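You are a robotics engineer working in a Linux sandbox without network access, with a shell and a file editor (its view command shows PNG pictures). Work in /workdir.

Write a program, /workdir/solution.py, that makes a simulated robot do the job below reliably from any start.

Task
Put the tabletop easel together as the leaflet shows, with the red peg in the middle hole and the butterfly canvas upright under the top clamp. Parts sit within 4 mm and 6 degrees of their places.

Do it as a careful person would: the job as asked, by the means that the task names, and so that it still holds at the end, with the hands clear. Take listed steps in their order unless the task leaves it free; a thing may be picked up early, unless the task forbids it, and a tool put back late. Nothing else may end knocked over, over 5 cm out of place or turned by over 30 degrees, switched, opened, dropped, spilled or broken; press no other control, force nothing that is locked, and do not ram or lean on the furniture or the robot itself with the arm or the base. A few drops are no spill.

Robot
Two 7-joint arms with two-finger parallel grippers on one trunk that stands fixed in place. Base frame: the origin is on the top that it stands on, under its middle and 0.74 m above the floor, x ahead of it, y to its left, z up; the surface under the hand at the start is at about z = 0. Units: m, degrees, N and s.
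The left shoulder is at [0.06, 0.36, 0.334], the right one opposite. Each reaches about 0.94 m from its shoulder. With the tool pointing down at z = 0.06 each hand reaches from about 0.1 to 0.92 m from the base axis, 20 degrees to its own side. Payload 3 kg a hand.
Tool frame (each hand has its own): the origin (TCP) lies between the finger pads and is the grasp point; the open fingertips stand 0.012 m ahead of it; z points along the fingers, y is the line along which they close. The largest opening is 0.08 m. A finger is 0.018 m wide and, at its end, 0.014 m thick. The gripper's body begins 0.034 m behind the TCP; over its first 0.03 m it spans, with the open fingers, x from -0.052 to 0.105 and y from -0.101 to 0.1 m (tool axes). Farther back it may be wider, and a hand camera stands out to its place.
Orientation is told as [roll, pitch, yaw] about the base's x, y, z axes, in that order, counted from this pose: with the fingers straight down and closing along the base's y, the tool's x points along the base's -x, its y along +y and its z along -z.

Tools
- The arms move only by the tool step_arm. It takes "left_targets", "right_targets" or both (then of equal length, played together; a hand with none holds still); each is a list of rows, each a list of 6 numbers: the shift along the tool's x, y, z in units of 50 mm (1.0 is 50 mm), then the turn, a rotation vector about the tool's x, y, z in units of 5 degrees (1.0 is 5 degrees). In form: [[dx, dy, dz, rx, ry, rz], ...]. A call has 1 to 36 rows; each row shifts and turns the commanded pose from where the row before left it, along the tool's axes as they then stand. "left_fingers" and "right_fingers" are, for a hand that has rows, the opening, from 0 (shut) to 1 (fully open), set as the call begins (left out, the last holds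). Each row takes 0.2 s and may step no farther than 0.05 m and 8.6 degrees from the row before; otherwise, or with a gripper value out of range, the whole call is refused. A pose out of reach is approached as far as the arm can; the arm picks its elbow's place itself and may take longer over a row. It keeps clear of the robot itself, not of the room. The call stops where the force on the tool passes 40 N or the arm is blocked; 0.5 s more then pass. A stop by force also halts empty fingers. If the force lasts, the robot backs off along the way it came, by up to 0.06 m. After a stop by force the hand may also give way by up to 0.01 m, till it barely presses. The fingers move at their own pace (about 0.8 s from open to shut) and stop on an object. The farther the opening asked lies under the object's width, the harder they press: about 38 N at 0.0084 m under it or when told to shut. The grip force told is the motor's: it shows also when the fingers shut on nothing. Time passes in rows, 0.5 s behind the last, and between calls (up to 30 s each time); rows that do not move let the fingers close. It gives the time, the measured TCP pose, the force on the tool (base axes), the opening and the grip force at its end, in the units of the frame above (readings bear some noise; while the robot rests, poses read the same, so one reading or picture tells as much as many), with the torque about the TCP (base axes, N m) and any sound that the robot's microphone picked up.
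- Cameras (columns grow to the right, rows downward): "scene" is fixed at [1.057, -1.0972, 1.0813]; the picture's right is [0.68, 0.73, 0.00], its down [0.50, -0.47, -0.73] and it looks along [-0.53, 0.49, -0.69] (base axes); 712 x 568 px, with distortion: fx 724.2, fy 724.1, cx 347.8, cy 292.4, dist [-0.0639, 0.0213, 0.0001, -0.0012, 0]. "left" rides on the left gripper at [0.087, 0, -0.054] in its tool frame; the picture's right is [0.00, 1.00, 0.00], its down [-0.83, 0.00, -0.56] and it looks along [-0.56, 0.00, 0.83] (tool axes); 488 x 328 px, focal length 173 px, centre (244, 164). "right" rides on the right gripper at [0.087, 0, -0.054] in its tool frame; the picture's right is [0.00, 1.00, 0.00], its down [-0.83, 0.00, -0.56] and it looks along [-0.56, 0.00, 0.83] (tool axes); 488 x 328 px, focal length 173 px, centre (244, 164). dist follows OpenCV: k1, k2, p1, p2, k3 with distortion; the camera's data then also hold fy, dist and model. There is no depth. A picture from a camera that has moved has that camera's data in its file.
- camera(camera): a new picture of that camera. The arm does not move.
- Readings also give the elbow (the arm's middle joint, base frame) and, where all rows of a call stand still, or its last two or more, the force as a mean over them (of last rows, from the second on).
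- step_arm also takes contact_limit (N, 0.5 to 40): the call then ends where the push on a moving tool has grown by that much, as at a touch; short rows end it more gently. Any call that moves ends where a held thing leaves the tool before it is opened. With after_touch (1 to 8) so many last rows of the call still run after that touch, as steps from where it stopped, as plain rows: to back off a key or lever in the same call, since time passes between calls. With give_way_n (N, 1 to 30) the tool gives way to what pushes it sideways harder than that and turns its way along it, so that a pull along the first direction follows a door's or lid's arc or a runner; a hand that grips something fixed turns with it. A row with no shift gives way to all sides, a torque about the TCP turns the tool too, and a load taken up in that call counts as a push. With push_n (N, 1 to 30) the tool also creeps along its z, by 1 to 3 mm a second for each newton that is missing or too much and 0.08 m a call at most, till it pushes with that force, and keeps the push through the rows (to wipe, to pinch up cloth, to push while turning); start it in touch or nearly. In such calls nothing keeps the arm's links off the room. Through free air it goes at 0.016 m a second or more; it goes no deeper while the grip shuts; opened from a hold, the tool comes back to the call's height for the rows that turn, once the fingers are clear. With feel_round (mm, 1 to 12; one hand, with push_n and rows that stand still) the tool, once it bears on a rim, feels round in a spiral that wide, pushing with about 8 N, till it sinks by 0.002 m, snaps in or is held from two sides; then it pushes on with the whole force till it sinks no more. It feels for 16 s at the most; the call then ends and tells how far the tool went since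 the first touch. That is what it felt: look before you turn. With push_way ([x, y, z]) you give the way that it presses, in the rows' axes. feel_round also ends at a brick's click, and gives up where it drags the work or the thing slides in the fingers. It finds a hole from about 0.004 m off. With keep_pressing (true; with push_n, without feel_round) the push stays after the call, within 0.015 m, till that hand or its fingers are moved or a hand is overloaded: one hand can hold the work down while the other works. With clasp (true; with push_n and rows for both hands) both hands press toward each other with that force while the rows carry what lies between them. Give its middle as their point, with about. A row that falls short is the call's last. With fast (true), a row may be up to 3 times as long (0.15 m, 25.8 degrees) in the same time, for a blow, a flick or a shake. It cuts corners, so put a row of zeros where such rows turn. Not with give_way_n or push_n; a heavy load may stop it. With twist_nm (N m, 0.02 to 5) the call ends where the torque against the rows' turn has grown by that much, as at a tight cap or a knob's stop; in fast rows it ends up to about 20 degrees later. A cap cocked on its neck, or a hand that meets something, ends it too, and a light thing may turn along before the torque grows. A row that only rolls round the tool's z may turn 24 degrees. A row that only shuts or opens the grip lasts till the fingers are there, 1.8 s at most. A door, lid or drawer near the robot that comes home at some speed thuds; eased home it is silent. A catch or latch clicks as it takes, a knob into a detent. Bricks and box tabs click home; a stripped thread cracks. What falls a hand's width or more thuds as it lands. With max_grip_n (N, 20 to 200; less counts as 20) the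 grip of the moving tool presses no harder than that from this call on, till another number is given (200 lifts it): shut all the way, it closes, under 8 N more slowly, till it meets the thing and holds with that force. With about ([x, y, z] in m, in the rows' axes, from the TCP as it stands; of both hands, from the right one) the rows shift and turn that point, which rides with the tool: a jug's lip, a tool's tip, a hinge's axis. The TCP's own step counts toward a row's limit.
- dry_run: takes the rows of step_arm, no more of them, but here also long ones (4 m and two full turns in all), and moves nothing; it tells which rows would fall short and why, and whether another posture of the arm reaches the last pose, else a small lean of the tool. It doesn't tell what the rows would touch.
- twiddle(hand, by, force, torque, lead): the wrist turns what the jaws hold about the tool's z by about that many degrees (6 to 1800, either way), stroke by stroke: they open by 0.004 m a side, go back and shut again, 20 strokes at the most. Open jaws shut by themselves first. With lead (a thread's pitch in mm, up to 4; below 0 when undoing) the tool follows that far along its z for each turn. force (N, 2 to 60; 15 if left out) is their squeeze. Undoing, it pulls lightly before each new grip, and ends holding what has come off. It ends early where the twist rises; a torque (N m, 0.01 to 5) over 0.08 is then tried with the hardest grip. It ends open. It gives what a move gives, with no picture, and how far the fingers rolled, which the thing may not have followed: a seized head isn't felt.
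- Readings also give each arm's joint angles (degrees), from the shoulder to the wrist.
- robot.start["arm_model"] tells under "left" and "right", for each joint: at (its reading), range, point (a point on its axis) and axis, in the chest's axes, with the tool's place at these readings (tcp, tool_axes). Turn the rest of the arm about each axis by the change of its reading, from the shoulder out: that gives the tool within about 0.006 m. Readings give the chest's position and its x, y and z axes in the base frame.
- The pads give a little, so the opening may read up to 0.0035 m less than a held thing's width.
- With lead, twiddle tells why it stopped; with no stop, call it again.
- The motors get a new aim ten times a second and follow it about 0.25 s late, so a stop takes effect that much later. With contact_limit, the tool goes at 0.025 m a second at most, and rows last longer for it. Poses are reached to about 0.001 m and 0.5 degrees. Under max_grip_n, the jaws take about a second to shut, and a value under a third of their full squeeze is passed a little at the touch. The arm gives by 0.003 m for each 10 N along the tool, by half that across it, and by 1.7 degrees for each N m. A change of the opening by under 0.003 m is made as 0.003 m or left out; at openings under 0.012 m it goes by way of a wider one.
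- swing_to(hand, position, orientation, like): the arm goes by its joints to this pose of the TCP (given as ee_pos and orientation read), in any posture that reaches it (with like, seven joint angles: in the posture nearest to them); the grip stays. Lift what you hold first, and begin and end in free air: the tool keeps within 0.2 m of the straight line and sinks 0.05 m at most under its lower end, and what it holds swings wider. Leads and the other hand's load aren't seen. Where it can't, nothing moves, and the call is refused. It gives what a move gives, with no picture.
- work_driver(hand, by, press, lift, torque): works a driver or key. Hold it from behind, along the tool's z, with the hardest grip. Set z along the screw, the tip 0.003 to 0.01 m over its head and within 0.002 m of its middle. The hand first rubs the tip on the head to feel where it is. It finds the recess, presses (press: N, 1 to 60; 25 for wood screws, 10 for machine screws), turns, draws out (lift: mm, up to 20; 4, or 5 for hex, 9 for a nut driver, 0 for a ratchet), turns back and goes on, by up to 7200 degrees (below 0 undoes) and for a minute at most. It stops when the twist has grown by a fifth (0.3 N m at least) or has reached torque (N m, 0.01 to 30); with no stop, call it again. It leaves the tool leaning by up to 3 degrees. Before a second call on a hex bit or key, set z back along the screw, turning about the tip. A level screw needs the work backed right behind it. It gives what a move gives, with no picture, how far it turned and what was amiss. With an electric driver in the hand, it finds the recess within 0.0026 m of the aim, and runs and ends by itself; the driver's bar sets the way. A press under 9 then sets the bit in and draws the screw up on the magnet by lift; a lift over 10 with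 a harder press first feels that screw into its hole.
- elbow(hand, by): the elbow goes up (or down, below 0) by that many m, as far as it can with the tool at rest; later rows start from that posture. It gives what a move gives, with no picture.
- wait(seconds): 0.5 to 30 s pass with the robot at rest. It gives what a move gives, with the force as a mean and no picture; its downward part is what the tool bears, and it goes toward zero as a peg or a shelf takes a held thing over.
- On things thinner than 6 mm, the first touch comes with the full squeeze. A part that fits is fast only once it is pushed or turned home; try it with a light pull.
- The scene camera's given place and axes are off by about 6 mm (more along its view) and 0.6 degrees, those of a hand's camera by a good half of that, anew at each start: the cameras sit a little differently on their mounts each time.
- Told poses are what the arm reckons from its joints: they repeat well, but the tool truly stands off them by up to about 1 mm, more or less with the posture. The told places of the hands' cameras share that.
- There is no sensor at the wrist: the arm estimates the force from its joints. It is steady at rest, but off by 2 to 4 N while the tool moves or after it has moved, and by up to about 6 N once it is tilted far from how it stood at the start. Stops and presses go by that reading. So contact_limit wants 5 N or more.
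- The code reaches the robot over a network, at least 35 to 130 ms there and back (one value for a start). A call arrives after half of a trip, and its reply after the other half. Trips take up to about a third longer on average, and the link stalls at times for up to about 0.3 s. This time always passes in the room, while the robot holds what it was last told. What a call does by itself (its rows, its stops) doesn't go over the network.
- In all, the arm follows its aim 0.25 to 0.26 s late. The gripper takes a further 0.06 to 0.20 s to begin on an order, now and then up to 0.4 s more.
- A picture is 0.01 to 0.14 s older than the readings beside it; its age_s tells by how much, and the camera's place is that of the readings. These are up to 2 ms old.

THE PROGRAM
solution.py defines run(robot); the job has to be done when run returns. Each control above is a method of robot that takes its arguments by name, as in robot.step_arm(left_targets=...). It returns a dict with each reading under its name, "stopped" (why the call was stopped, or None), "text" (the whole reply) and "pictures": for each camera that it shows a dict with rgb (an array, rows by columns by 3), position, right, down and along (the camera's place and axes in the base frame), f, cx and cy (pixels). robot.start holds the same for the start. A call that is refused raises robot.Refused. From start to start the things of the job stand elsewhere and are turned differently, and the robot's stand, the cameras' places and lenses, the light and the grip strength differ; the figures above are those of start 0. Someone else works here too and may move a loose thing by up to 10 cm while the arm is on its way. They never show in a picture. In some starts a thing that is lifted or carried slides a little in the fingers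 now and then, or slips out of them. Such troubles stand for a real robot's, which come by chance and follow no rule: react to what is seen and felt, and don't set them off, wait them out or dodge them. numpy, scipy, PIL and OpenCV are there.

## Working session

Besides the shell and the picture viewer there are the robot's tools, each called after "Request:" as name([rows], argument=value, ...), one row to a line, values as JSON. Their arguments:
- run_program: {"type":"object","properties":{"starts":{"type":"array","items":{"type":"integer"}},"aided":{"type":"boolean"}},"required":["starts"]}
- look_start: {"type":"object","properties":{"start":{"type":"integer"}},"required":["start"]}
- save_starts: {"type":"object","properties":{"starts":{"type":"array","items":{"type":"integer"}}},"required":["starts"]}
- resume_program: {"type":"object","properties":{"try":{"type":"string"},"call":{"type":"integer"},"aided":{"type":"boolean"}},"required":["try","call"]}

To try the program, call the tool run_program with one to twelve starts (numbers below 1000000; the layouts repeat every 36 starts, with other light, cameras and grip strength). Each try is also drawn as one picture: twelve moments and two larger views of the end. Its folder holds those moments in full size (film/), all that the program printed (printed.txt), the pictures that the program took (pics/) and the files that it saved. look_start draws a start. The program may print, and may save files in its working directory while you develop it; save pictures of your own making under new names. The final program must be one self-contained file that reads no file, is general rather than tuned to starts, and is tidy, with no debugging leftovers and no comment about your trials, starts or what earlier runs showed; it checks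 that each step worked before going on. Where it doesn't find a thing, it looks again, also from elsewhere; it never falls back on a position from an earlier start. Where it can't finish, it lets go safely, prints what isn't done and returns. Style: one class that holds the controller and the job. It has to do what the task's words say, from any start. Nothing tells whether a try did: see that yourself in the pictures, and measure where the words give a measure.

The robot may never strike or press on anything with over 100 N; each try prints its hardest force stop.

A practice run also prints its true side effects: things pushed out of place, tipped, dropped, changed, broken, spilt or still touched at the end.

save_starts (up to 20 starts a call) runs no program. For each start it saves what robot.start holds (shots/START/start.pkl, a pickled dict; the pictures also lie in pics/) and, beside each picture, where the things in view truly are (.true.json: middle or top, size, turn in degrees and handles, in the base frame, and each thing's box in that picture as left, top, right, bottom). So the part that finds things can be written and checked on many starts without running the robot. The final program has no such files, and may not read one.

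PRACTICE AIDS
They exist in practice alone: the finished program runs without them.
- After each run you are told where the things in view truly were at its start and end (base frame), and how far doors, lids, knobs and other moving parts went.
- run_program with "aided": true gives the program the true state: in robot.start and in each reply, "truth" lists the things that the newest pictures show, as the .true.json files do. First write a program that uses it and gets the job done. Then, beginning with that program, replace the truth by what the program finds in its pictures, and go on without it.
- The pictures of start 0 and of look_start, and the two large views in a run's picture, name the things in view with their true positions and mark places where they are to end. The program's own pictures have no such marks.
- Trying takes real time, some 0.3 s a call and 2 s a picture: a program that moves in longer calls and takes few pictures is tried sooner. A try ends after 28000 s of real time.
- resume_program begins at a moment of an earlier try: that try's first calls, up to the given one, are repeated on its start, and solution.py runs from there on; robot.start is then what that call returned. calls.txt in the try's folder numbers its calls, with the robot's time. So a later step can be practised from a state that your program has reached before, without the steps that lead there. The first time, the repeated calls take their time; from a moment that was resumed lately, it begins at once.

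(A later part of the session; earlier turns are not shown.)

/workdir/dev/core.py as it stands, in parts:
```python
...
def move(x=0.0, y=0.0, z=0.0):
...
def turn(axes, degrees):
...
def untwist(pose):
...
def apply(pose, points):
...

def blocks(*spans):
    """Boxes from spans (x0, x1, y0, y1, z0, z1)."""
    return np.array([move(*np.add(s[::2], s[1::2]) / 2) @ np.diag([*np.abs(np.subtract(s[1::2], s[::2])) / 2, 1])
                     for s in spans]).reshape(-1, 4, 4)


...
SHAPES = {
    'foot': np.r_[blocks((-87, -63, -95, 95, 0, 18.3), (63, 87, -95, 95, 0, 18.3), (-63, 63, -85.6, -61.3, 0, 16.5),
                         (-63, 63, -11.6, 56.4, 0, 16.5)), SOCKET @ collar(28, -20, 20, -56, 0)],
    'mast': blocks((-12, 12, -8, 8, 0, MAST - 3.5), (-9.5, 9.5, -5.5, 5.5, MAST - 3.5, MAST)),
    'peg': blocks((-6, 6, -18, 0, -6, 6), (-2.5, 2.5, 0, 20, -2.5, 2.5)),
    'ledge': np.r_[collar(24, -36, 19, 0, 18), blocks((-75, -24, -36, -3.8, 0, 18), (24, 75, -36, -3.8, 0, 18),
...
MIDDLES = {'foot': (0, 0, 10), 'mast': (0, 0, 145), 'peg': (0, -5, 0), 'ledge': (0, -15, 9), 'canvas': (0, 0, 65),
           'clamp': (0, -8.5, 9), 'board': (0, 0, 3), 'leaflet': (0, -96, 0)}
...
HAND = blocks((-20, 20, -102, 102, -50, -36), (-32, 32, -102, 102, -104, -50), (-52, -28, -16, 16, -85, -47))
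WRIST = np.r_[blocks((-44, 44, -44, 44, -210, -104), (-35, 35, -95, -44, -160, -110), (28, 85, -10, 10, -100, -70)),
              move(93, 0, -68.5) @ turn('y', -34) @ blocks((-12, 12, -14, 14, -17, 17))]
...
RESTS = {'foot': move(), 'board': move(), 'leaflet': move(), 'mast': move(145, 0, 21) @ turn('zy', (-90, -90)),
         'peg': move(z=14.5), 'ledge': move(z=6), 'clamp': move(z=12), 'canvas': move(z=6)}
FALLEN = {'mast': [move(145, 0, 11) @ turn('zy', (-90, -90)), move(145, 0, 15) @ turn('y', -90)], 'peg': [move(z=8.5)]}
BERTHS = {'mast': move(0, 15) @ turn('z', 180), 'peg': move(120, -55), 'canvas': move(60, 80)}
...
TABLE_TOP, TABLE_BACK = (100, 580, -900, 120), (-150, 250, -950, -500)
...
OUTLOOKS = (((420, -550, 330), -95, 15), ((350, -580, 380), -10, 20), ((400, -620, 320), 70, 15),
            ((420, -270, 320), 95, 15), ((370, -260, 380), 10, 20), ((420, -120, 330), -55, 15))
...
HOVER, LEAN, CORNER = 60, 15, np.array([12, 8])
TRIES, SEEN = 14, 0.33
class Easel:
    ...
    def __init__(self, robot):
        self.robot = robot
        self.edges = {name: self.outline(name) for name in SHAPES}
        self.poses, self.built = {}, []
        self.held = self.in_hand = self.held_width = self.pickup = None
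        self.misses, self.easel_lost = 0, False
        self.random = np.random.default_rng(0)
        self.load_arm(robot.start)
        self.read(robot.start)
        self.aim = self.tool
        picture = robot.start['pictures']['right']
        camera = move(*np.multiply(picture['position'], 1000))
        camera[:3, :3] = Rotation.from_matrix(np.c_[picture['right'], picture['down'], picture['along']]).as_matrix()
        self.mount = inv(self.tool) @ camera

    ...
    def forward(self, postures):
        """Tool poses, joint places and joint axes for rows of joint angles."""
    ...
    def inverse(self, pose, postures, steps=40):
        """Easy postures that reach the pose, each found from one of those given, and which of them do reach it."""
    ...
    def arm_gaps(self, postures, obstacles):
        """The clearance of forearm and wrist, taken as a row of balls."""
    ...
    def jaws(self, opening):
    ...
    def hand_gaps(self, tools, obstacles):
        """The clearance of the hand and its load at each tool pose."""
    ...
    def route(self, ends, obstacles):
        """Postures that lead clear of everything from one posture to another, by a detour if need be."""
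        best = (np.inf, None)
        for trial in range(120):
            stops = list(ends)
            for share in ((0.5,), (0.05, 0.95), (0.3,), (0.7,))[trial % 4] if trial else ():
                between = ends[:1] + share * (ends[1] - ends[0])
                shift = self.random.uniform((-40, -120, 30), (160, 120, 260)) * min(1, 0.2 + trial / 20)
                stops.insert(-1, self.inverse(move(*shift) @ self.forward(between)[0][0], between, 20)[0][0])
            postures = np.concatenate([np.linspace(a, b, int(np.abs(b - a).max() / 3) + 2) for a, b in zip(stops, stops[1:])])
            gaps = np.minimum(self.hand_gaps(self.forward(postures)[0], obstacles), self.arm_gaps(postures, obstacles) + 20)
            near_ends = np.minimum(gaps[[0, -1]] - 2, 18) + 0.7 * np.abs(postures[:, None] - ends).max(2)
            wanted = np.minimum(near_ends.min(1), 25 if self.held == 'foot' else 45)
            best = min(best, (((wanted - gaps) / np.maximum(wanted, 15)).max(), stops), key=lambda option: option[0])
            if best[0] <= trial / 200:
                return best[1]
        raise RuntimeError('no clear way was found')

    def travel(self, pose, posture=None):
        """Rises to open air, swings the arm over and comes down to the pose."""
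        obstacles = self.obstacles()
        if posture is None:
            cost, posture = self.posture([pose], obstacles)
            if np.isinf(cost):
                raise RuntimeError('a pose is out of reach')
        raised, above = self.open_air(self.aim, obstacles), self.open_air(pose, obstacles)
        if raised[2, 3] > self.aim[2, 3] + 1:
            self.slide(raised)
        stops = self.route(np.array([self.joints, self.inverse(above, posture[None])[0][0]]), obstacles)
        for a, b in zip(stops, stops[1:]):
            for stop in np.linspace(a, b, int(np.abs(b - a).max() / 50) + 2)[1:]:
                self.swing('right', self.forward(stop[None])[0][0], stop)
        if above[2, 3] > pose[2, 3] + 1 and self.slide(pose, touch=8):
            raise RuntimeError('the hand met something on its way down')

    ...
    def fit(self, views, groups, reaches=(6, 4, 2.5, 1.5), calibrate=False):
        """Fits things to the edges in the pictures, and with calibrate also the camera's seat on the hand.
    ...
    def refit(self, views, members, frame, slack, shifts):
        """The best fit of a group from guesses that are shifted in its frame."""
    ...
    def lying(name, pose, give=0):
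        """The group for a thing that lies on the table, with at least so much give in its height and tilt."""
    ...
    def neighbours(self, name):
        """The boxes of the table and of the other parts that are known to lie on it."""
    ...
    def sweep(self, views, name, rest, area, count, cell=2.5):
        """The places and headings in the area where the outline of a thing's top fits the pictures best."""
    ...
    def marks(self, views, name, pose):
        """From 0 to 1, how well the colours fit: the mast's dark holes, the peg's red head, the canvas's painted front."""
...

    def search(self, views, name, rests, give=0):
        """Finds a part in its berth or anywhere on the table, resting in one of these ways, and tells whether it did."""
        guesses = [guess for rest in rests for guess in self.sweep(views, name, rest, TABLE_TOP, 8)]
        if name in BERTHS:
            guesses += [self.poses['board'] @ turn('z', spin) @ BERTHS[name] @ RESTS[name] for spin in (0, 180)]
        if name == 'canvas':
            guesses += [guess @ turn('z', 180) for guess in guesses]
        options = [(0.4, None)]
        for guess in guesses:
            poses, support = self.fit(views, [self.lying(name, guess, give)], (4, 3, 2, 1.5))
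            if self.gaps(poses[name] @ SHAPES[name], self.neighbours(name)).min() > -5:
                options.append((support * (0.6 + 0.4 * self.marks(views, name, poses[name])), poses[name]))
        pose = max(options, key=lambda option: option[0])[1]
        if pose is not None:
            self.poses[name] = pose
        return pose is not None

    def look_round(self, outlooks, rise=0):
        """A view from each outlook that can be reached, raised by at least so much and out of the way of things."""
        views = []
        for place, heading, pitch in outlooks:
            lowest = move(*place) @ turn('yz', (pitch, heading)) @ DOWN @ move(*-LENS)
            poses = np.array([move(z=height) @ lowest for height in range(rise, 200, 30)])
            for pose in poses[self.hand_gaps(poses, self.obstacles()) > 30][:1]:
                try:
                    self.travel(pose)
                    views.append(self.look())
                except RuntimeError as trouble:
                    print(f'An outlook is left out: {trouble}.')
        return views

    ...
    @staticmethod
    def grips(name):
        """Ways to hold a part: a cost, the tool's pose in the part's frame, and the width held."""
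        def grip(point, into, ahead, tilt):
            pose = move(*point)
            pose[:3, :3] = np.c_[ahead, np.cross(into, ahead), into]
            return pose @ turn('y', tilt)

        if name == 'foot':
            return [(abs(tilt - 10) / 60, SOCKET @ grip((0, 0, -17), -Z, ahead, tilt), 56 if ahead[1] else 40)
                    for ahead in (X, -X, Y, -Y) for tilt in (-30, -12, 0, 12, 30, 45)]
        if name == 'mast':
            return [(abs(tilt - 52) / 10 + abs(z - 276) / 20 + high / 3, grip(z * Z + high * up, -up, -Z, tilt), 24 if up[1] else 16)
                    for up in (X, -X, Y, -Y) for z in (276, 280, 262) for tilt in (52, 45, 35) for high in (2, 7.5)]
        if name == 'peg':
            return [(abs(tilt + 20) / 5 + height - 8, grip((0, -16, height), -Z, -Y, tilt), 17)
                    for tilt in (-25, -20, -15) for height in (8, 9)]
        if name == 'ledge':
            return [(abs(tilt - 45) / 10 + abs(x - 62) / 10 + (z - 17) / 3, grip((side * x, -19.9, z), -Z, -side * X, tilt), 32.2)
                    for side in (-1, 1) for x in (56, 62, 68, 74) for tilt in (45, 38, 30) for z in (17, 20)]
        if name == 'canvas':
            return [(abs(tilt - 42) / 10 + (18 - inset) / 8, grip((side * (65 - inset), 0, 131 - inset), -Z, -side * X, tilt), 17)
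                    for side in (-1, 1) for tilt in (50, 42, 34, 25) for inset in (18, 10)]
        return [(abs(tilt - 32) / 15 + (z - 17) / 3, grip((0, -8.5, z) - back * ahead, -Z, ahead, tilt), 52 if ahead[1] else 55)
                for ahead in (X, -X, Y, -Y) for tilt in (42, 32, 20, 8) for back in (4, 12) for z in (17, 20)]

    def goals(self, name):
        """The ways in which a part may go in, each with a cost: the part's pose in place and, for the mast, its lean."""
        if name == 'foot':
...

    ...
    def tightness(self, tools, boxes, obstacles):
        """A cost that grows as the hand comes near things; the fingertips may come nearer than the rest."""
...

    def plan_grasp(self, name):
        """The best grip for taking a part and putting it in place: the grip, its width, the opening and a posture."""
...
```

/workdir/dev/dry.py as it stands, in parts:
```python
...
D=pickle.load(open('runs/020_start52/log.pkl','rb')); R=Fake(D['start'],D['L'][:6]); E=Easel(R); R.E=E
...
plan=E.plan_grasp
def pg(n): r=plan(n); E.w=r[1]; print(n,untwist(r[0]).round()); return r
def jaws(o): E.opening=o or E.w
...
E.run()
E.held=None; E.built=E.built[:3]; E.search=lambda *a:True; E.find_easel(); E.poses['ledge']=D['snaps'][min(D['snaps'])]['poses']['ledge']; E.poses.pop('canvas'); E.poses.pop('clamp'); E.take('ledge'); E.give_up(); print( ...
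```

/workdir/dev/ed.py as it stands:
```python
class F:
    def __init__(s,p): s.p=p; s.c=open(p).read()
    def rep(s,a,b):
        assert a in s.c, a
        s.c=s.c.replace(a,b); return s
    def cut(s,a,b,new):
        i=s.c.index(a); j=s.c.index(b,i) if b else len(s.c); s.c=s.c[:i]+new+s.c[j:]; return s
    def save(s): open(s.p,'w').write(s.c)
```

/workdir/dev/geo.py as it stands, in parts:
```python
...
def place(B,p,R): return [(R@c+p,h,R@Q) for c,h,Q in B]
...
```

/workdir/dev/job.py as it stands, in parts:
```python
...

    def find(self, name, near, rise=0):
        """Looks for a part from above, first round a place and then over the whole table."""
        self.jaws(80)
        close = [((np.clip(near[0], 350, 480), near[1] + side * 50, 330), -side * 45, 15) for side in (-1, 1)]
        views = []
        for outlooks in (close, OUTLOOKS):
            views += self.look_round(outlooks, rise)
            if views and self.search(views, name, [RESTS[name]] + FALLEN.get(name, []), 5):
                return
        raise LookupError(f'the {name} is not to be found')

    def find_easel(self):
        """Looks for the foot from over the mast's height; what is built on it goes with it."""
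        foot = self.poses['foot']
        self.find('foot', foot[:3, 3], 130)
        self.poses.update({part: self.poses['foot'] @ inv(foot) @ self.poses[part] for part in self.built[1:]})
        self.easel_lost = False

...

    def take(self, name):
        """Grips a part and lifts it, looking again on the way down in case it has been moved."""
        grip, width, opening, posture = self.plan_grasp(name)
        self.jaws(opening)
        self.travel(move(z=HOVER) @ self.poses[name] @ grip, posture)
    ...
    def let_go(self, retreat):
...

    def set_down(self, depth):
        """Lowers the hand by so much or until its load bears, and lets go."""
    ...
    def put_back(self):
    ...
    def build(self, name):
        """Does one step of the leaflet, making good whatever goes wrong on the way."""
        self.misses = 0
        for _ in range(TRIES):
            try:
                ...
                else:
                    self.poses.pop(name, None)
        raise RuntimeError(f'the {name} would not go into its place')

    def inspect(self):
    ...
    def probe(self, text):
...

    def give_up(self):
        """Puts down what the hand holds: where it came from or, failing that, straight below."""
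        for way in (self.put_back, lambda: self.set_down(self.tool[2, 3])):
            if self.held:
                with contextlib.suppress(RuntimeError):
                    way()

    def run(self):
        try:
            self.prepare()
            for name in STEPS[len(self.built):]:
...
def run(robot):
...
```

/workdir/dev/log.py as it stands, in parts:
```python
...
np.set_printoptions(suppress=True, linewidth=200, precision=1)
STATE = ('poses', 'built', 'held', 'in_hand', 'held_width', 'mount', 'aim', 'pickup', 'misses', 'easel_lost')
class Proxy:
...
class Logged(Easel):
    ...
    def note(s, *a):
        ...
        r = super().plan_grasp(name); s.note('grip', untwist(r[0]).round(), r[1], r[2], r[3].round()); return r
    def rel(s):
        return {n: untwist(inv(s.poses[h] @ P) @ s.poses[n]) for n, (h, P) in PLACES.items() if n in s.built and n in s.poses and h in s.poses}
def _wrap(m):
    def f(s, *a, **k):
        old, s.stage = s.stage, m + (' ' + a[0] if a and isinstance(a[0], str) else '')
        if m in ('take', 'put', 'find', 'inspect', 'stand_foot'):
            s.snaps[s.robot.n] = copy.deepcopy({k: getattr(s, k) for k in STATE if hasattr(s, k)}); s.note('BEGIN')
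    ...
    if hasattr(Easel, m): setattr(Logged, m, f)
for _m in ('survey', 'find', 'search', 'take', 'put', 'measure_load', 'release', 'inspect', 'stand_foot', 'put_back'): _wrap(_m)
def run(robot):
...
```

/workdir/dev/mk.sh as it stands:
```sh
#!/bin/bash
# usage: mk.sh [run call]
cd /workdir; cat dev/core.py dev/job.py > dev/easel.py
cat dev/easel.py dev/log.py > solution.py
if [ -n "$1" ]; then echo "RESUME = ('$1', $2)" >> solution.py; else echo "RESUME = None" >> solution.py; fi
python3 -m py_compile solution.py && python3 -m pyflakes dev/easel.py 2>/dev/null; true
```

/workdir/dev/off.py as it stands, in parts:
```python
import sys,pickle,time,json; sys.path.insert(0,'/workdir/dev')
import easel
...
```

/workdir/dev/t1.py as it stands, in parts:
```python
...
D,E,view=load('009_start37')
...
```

```bash
cd /workdir; cat > /tmp/e.py <<'E'
import sys; sys.path.insert(0,'/workdir/dev')
from ed import F
f=F('/workdir/dev/core.py')
f.rep('''def blocks(*spans):''','''def pointing(point, into, ahead, tilt):
    """The tool at a point: its fingers point along into, tilted towards ahead, the side that its camera is on."""
    pose = move(*point)
    pose[:3, :3] = np.c_[ahead, np.cross(into, ahead), into]
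    return pose @ turn('y', tilt)


def blocks(*spans):''')
f.cut("        def grip(point, into","        if name == 'foot':\n            return [(abs(tilt - 10)","")
i=f.c.index("    def grips(name)"); j=f.c.index("    def goals(")
f.c=f.c[:i]+f.c[i:j].replace("grip(","pointing(")+f.c[j:]
f.cut("FALLEN = {","BERTHS","""# The ways in which a fallen part may come to rest, as turns about x and y.
FALLS = {'foot': [(0, 0)], 'mast': [(90, 0), (0, 90)], 'peg': [(0, 0), (90, 0)], 'canvas': [(0, 0), (90, 0), (-90, 0)],
         'ledge': [(0, 0), (180, 0), (90, 0), (-90, 0)], 'clamp': [(0, 0), (180, 0), (90, 0), (-90, 0), (0, 90), (0, -90)]}
# Where a part can be held however it lies: a point, the axis along which the fingers close, and the width.
HOLDS = {'foot': [], 'mast': [((0, 0, z), axis, width) for z in (100, 145, 190) for axis, width in ((X, 24), (Y, 16))],
         'peg': [((0, -9, 0), X, 17), ((0, -9, 0), Z, 17)], 'canvas': [((x, 0, z), Y, 17) for x in (-45, 45) for z in (20, 110)],
         'ledge': [((0, 8, 9), X, 48), ((0, -8.5, 9), Y, 55)]
         + [(point, axis, width) for x in (-50, 50) for point, axis, width in (((x, -19.9, 9), Y, 32.2), ((x, -33, 12.5), Z, 25))],
         'clamp': [((0, -8.5, 9), X, 52), ((0, -8.5, 9), Y, 55), ((0, 10, 9), Z, 18)]}
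# Level spots on and beside the board, in its frame.
SPOTS = (-40, -20, 6), (-255, -20, 0), (-255, 70, 0)
""")
f.rep("self.misses, self.easel_lost = 0, False","self.misses, self.fumbles, self.easel_lost = 0, 0, False")
f.cut("        best = (np.inf, None)\n        for trial in range(120)","    def travel",'''        best, line = (np.inf, None), self.forward(ends)[0][:, :3, 3]
        for trial in range(120):
            stops = list(ends)
            for share in ((0.3, 0.7), (0.5,), (0.05, 0.95), (0.3,), (0.7,))[trial % 5] if trial else ():
                between = ends[:1] + share * (ends[1] - ends[0])
                pose = self.forward(between)[0][0]
                shift = self.random.uniform((-150, -120, 0), (200, 120, 260)) * min(1, 0.2 + trial / 40)
                pose[:3, 3] = line[0] + share * (line[1] - line[0]) + shift
                stops.insert(-1, self.inverse(pose, between, 20)[0][0])
            postures = np.concatenate([np.linspace(a, b, int(np.abs(b - a).max() / 3) + 2) for a, b in zip(stops, stops[1:])])
            tools = self.forward(postures)[0]
            gaps = np.minimum(self.hand_gaps(tools, obstacles), self.arm_gaps(postures, obstacles) + 20)
            near_ends = np.minimum(gaps[[0, -1]] - 2, 18) + 0.7 * np.abs(postures[:, None] - ends).max(2)
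            wanted = np.minimum(near_ends.min(1), 25 if self.held == 'foot' else 45)
            risk = max(((wanted - gaps) / np.maximum(wanted, 15)).max(), self.overhang(tools))
            best = min(best, (risk, stops), key=lambda option: option[0])
            if best[0] <= trial / 200:
                return best[1]
        raise RuntimeError('no clear way was found')

    def overhang(self, tools):
        """From 0 to 0.5, how far the load strays towards the table's edge on its way."""
        if not self.held:
            return 0
        out = tools[:, 0] @ self.in_hand @ (*MIDDLES[self.held], 1)
        return 0.5 * np.tanh(max(out.max() - max(out[0], out[-1], self.poses['board'][0, 3] + 90), 0) / 60)

''')
f.cut("    def search(","    def look_round",'''    def falls(self, name):
        """The poses in which a fallen part may rest, at a height between the table's and the board's."""
        poses = [turn('xy', spin) @ inv(move(*MIDDLES[name])) for spin in FALLS[name]]
        return [move(z=3 - apply(pose, self.edges[name][:, 0])[:, 2].min()) @ pose for pose in poses]

    def search(self, views, name, rests, area=TABLE_TOP, give=0):
        """Finds a part in its berth or in an area, resting in one of these ways, and tells whether it did."""
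        def rated(poses, support):
            free = self.gaps(poses[name] @ SHAPES[name], self.neighbours(name)).min() > -5
            return free * support * (0.6 + 0.4 * self.marks(views, name, poses[name])), poses[name]

        guesses = [guess for rest in rests for guess in self.sweep(views, name, rest, area, 6)]
        if name in BERTHS:
            guesses += [self.poses['board'] @ turn('z', spin) @ BERTHS[name] @ RESTS[name] for spin in (0, 180)]
        if name == 'canvas':
            guesses += [guess @ turn('z', 180) for guess in guesses]
        options = sorted((rated(*self.fit(views, [self.lying(name, guess, give)], (4, 3, 2, 1.5))) for guess in guesses),
                         key=lambda option: -option[0])
        for _, pose in options[:4] if name in ('ledge', 'clamp') or give else ():
            members, frame, slack = self.lying(name, pose, give)
            tilts = [(0, 0, 0, tilt.real, tilt.imag, 0) for tilt in 1.25 * slack[3] * np.exp(2j * np.pi * np.arange(6) / 6)]
            options.append(rated(*self.refit(views, members, frame, slack, tilts)))
        support, pose = max(options, key=lambda option: option[0])
        self.probe(f'found {support:.2f}')
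        self.poses.update({name: pose} if support > 0.4 else {})
        return support > 0.4

''')
f.cut("    def plan_grasp(",None,'''    def plan_parking(self, name, grip, width):
        """The cheapest way to set a part down on a free spot, as far as can be right way up: cost, tool pose and posture."""
        obstacles, options = self.obstacles(name), []
        load, fingers = inv(grip) @ SHAPES[name], self.fingers(width, width + 14)
        for spot, heading, tilt in itertools.product(SPOTS, range(0, 360, 45), (50, 0, -32)):
            spot = apply(self.poses['board'], spot)
            tool = pointing(spot, -Z, turn('z', heading)[:3, 0], tilt)
            up, boxes = (tool @ inv(grip))[2, :3], tool @ np.r_[load, fingers, HAND, WRIST]
            if np.abs(up).max() > 0.96:
                tool[2, 3] += spot[2] + 4 - (boxes[:, 2, 3] - np.abs(boxes[:, 2, :3]).sum(1)).min()
                part = tool @ inv(grip)
                wrong = {'mast': abs(up[2]), 'peg': abs(up[1])}.get(name, 1 - up[2])
                cost = 15 * wrong + apply(part, MIDDLES[name])[2] / 10 + self.random.uniform(0, 2)
                options.append((cost + self.tightness([tool], np.r_[load, fingers], obstacles), tool))
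        for cost, tool in sorted(options, key=lambda option: option[0])[:12]:
            strain, posture = self.posture([move(z=HOVER) @ tool, tool], obstacles)
            if cost + strain < np.inf:
                return cost + strain, tool, posture
        return np.inf, None, None

    def plan_grasp(self, name, grips, plan_next):
        """The best of these grips for taking a part and going on with it: the grip, its width, the opening and a posture."""
        obstacles, options = self.obstacles(name), []
        for (cost, grip, width), spare in itertools.product(grips, (22, 12)):
            tools = [move(z=rise) @ self.poses[name] @ grip for rise in (HOVER, 40, 20, 8, 0)]
            cost += self.tightness(tools, self.fingers(width, width + spare), obstacles) + 10 / spare
            options.append((cost + self.random.uniform(0, 2 * self.fumbles), grip, width, width + spare, [tools[0], tools[-1]]))
        best = (np.inf,)
        for cost, grip, width, opening, tools in sorted(options, key=lambda option: option[0]):
            if cost + 1 >= best[0]:
                break
            strain, posture = self.posture(tools, obstacles)
            if cost + strain < best[0]:
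                cost += strain + plan_next(name, grip, width)[0]
                best = min(best, (cost, grip, width, opening, posture), key=lambda option: option[0])
        return best[1:]

''')
f.rep("    def goals(self, name):",'''    def holds(self, name):
        """Ways to lift a part however it lies, told as the grips are."""
        up, found = self.poses[name][2, :3], []
        up = np.sign(up) * (np.abs(up) == np.abs(up).max())
        for (point, axis, width), side, tilt, back in itertools.product(HOLDS[name], (-1, 1), (50, 0, -32), (0, 6, 11)):
            if not axis @ up:
                grip = pointing(point, -up, side * np.cross(axis, up), tilt) @ move(z=-back)
                if self.gaps(grip @ np.r_[self.fingers(width + 2, width + 22), HAND, WRIST], SHAPES[name]).min() > 0:
                    found.append((back / 6, grip, width))
        return found

    def goals(self, name):''')
f.save()
f=F('/workdir/dev/job.py')
f.cut("    def find(self","    def find_easel",'''    def find(self, name, near, rise=0):
        """Looks for a part from above, round a place and then over the whole table, and takes a closer look at it."""
        def round_about(x, y, height):
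            return [((max(x, 200 + height / 3) - height / 8, y - side * height / 3, height), side * 65, 15) for side in (-1, 1)]

        self.jaws(80)
        views = []
        for outlooks in (round_about(min(near[0], 480), near[1], 330), OUTLOOKS[3:], OUTLOOKS[:3]):
            views += self.look_round(outlooks, rise)
            if views and self.search(views, name, self.falls(name), give=5):
                x, y, z = apply(self.poses[name], MIDDLES[name])
                views += self.look_round(round_about(x, y, 200 + z), rise)
                if self.search(views, name, self.falls(name), (x - 40, x + 40, y - 40, y + 40), 5):
                    return
        raise LookupError(f'the {name} is not to be found')

''')
f.rep('''    def take(self, name):
        """Grips a part and lifts it, looking again on the way down in case it has been moved."""
        grip, width, opening, posture = self.plan_grasp(name)
''','''    def pick_up(self, name):
        """Takes a part so that it can go into its place. If it lies badly for that, it is set down better first."""
        for _ in range(5):
            if name not in self.poses:
                self.find(name, self.tool[:3, 3])
            plan = self.plan_grasp(name, self.grips(name), self.plan_placing)
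            if plan:
                return self.take(name, *plan)
            plan = self.plan_grasp(name, self.holds(name), self.plan_parking)
            if not plan:
                break
            self.take(name, *plan)
            self.park(name)
        raise RuntimeError(f'the {name} lies where it cannot be gripped')

    def park(self, name):
        cost, tool, posture = self.plan_parking(name, inv(self.in_hand), self.held_width)
        if np.isinf(cost):
            return self.put_back()
        self.travel(move(z=25) @ tool, posture)
        self.set_down(35)
        del self.poses[name]

    def take(self, name, grip, width, opening, posture):
        """Grips a part and lifts it, looking again on the way down in case it has been moved."""
''')
f.rep('''    def set_down(self''','''    def withdraw(self):
        """Opens the empty hand and raises it away from whatever it may touch."""
        self.let_go(move(z=np.clip(250 - self.aim[2, 3], 0, HOVER)) @ self.aim)

    def set_down(self''')
f.cut("        self.misses = 0\n","                if name == 'foot':","""        self.misses = self.fumbles = 0
        for _ in range(TRIES):
            try:
                if self.held and self.misses % 2 == 0:
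                    self.put_back()
                if not self.held:
                    if self.fumbles:
                        self.withdraw()
                    if self.easel_lost:
                        self.find_easel()
                    self.pick_up(name)
""")
f.rep("""                else:
                    self.poses.pop(name, None)
""","""                else:
                    self.fumbles += 1
                    self.poses.pop(name, None)
""")
f.rep("self.random.uniform(0, 2 * self.fumbles)","") if 0 else None
f.cut("    def give_up(self)","    def run(self)",'''    def give_up(self):
        """Puts down what the hand holds, where it came from or else straight below, and takes the hand away."""
        for way in (self.put_back, lambda: self.set_down(self.tool[2, 3])):
            with contextlib.suppress(RuntimeError):
                if self.held:
                    way()
        with contextlib.suppress(RuntimeError):
            self.withdraw()

''')
f.save()
f=F('/workdir/dev/core.py')
f.rep("self.random.uniform(0, 2 * self.fumbles)","self.random.uniform(0, 2) * max(self.fumbles - 1, 0)")
f.save()
f=F('/workdir/dev/log.py')
f.rep("'misses', 'easel_lost')","'misses', 'fumbles', 'easel_lost')")
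f.cut("    def plan_grasp(s","    def rel(","""    def plan_grasp(s, name, *a):
        t = time.process_time(); r = super().plan_grasp(name, *a); s.note('grip', a[1].__name__, *([untwist(r[0]).round(), r[1], r[2], r[3].round()] if r else []), round(time.process_time() - t)); return r
""")
f.rep("if m in ('take', 'put',","if m in ('pick_up', 'put',")
f.rep("'stand_foot', 'put_back')","'stand_foot', 'put_back', 'pick_up', 'park')")
f.save()
f=F('/workdir/dev/dry.py')
f.rep("def pg(n): r=plan(n); E.w=r[1]; print(n,untwist(r[0]).round()); return r","def pg(n,*a):\n    t=time.time(); r=plan(n,*a); print(n,a[1].__name__,r and untwist(r[0]).round(),round(time.time()-t,1))\n    if r: E.w=r[1]\n    return r")
f.cut("E.held=None; E.built",None,"""P0=D['snaps'][min(D['snaps'])]['poses']; E.built=E.built[:3]; E.poses.pop('canvas'); E.poses.pop('clamp'); E.poses.pop('ledge')
def find(n,near):
    T=E.aim@E.in_hand; up=T[2,:3]; print('  landed up',up.round(1)); k=np.argmax([r[2,:3]@up for r in E.falls(n)]); r=E.falls(n)[k]; M=T@inv(r)
    if n=='peg': r=E.falls(n)[int(abs(up[1])>.7)]; M=turn('z',np.degrees(np.arctan2(T[1,1],T[0,1]))-90)
    E.poses[n]=move(*apply(T,MIDDLES[n])[:2])@turn('z',np.degrees(np.arctan2(M[1,0],M[0,0])))@r
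E.find=find; rng=np.random.default_rng(1)
for n in sys.argv[1:]:
  for k,r in enumerate(E.falls(n)):
    print('--',n,FALLS[n][k]); E.held=None; E.poses[n]=move(330,-500)@turn('z',rng.uniform(0,360))@r
    try: E.pick_up(n)
    except RuntimeError as e: print(e)
  E.poses.pop(n,None)
""")
f.save()
E
python3 /tmp/e.py; dev/mk.sh; python3 dev/dry.py ledge clamp 2>&1 | sed -E 's/ +/ /g' | tail -60
```

```text
clamp plan_placing [ 0. -20. 17. -109. -109. -31.] 2.1
The easel is put together.
-- ledge (0, 0)
ledge plan_placing [-62. -20. 17. 166. 0. 69.] 0.1
-- ledge (180, 0)
ledge plan_placing () 0.1
ledge plan_parking [ 0. 13. 5. 39. 39. -84.] 3.3
 landed up [ 0. 1. -0.1]
ledge plan_placing () 0.1
ledge plan_parking [ 0. 15. 17. 104. 104. -38.] 2.3
 landed up [0. 0.1 1. ]
ledge plan_placing [ 62. -20. 17. -0. -135. -0.] 0.3
-- ledge (90, 0)
ledge plan_placing () 0.1
ledge plan_parking [ 0. 12. 14. 104. 104. -38.] 1.0
 landed up [0. 0.1 1. ]
ledge plan_placing [-62. -20. 20. 166. 0. 69.] 0.8
-- ledge (-90, 0)
ledge plan_placing () 0.1
ledge plan_parking [ 50. -33. 12. 45. -98. -98.] 1.5
 landed up [-0. -1. 0.]
ledge plan_placing () 0.1
ledge plan_parking [-50. -33. 12. -90. -0. -0.] 1.7
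 landed up [-0. -1. 0.]
ledge plan_placing () 0.1
ledge plan_parking [ 50. -33. 12. -87. -25. 25.] 2.8
 landed up [ 0. -1. -0.]
ledge plan_placing () 0.1
ledge plan_parking [-50. -33. 12. -84. 39. -39.] 3.0
 landed up [ 0. -1. 0.]
ledge plan_placing () 0.1
ledge plan_parking [-50. -33. 12. -84. 39. -39.] 2.8
the ledge lies where it cannot be gripped
-- clamp (0, 0)
clamp plan_placing [-12. -8. 17. 168. 0. 65.] 0.8
-- clamp (180, 0)
clamp plan_placing () 0.1
clamp plan_parking [ -6. -8. -0. 50. 0. 173.] 1.8
 landed up [-1. -0. -0.1]
clamp plan_placing [-12. -8. 17. 168. 0. 65.] 0.2
-- clamp (90, 0)
clamp plan_placing () 0.1
clamp plan_parking [ 0. -8. 9. 92. -92. 51.] 3.3
 landed up [-0. 0.1 1. ]
clamp plan_placing [ 0. 4. 17. 103. -103. 39.] 1.0
-- clamp (-90, 0)
clamp plan_placing () 0.1
clamp plan_parking [ 0. -8. 9. -104. 104. 38.] 1.5
 landed up [ 0. -0.1 1. ]
clamp plan_placing [ 0. 4. 17. 103. -103. 39.] 3.6
-- clamp (0, 90)
clamp plan_placing () 0.1
clamp plan_parking [ -5. -8. 12. 157. 0. 87.] 3.3
 landed up [-0.1 -0. 1. ]
clamp plan_placing [-12. -8. 17. 168. 0. 65.] 0.9
-- clamp (0, -90)
clamp plan_placing () 0.1
clamp plan_parking [ 0. -8. 9. -0. -122. -0.] 2.4
 landed up [0.1 0. 1. ]
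clamp plan_placing [ 0. -20. 17. -109. -109. -31.] 0.2
```

```bash
cd /workdir; ls; ls dev; wc -l dev/core.py dev/job.py dev/log.py; cat dev/mk.sh
```

```text
__pycache__
dev
pics
runs
shots
solution.py
start0
v
all.pkl
arm.py
b20.pkl
base.py
core.py
core_v2.py
core_v3.py
dry.py
e1.py
e2.py
e3.py
e4.py
e5.py
easel.py
easel_v1.py
ed.py
fit1.py
fit2.py
foot.pkl
geo.py
job.py
job_v2.py
job_v3.py
kin.py
log.py
mk.sh
mont.py
n.sh
off.py
plan.py
plan1.py
plan2.py
poses.pkl
rect.py
show.py
t.py
t1.py
t10.py
t11.py
t12.py
t13.py
t14.py
t15.py
t16.py
t17.py
t18.py
t19.py
t2.py
t20.py
t21.py
t22.py
t23.py
t24.py
t3.py
t4.py
t5.py
t6.py
t7.py
t8.py
t9.py
top.py
tr.sh
vis.py
x1.py
x2.py
x3.py
x4.py
x5.py
  759 dev/core.py
  341 dev/job.py
   86 dev/log.py
 1186 total
#!/bin/bash
# usage: mk.sh [run call]
cd /workdir; cat dev/core.py dev/job.py > dev/easel.py
cat dev/easel.py dev/log.py > solution.py
if [ -n "$1" ]; then echo "RESUME = ('$1', $2)" >> solution.py; else echo "RESUME = None" >> solution.py; fi
python3 -m py_compile solution.py && python3 -m pyflakes dev/easel.py 2>/dev/null; true
```

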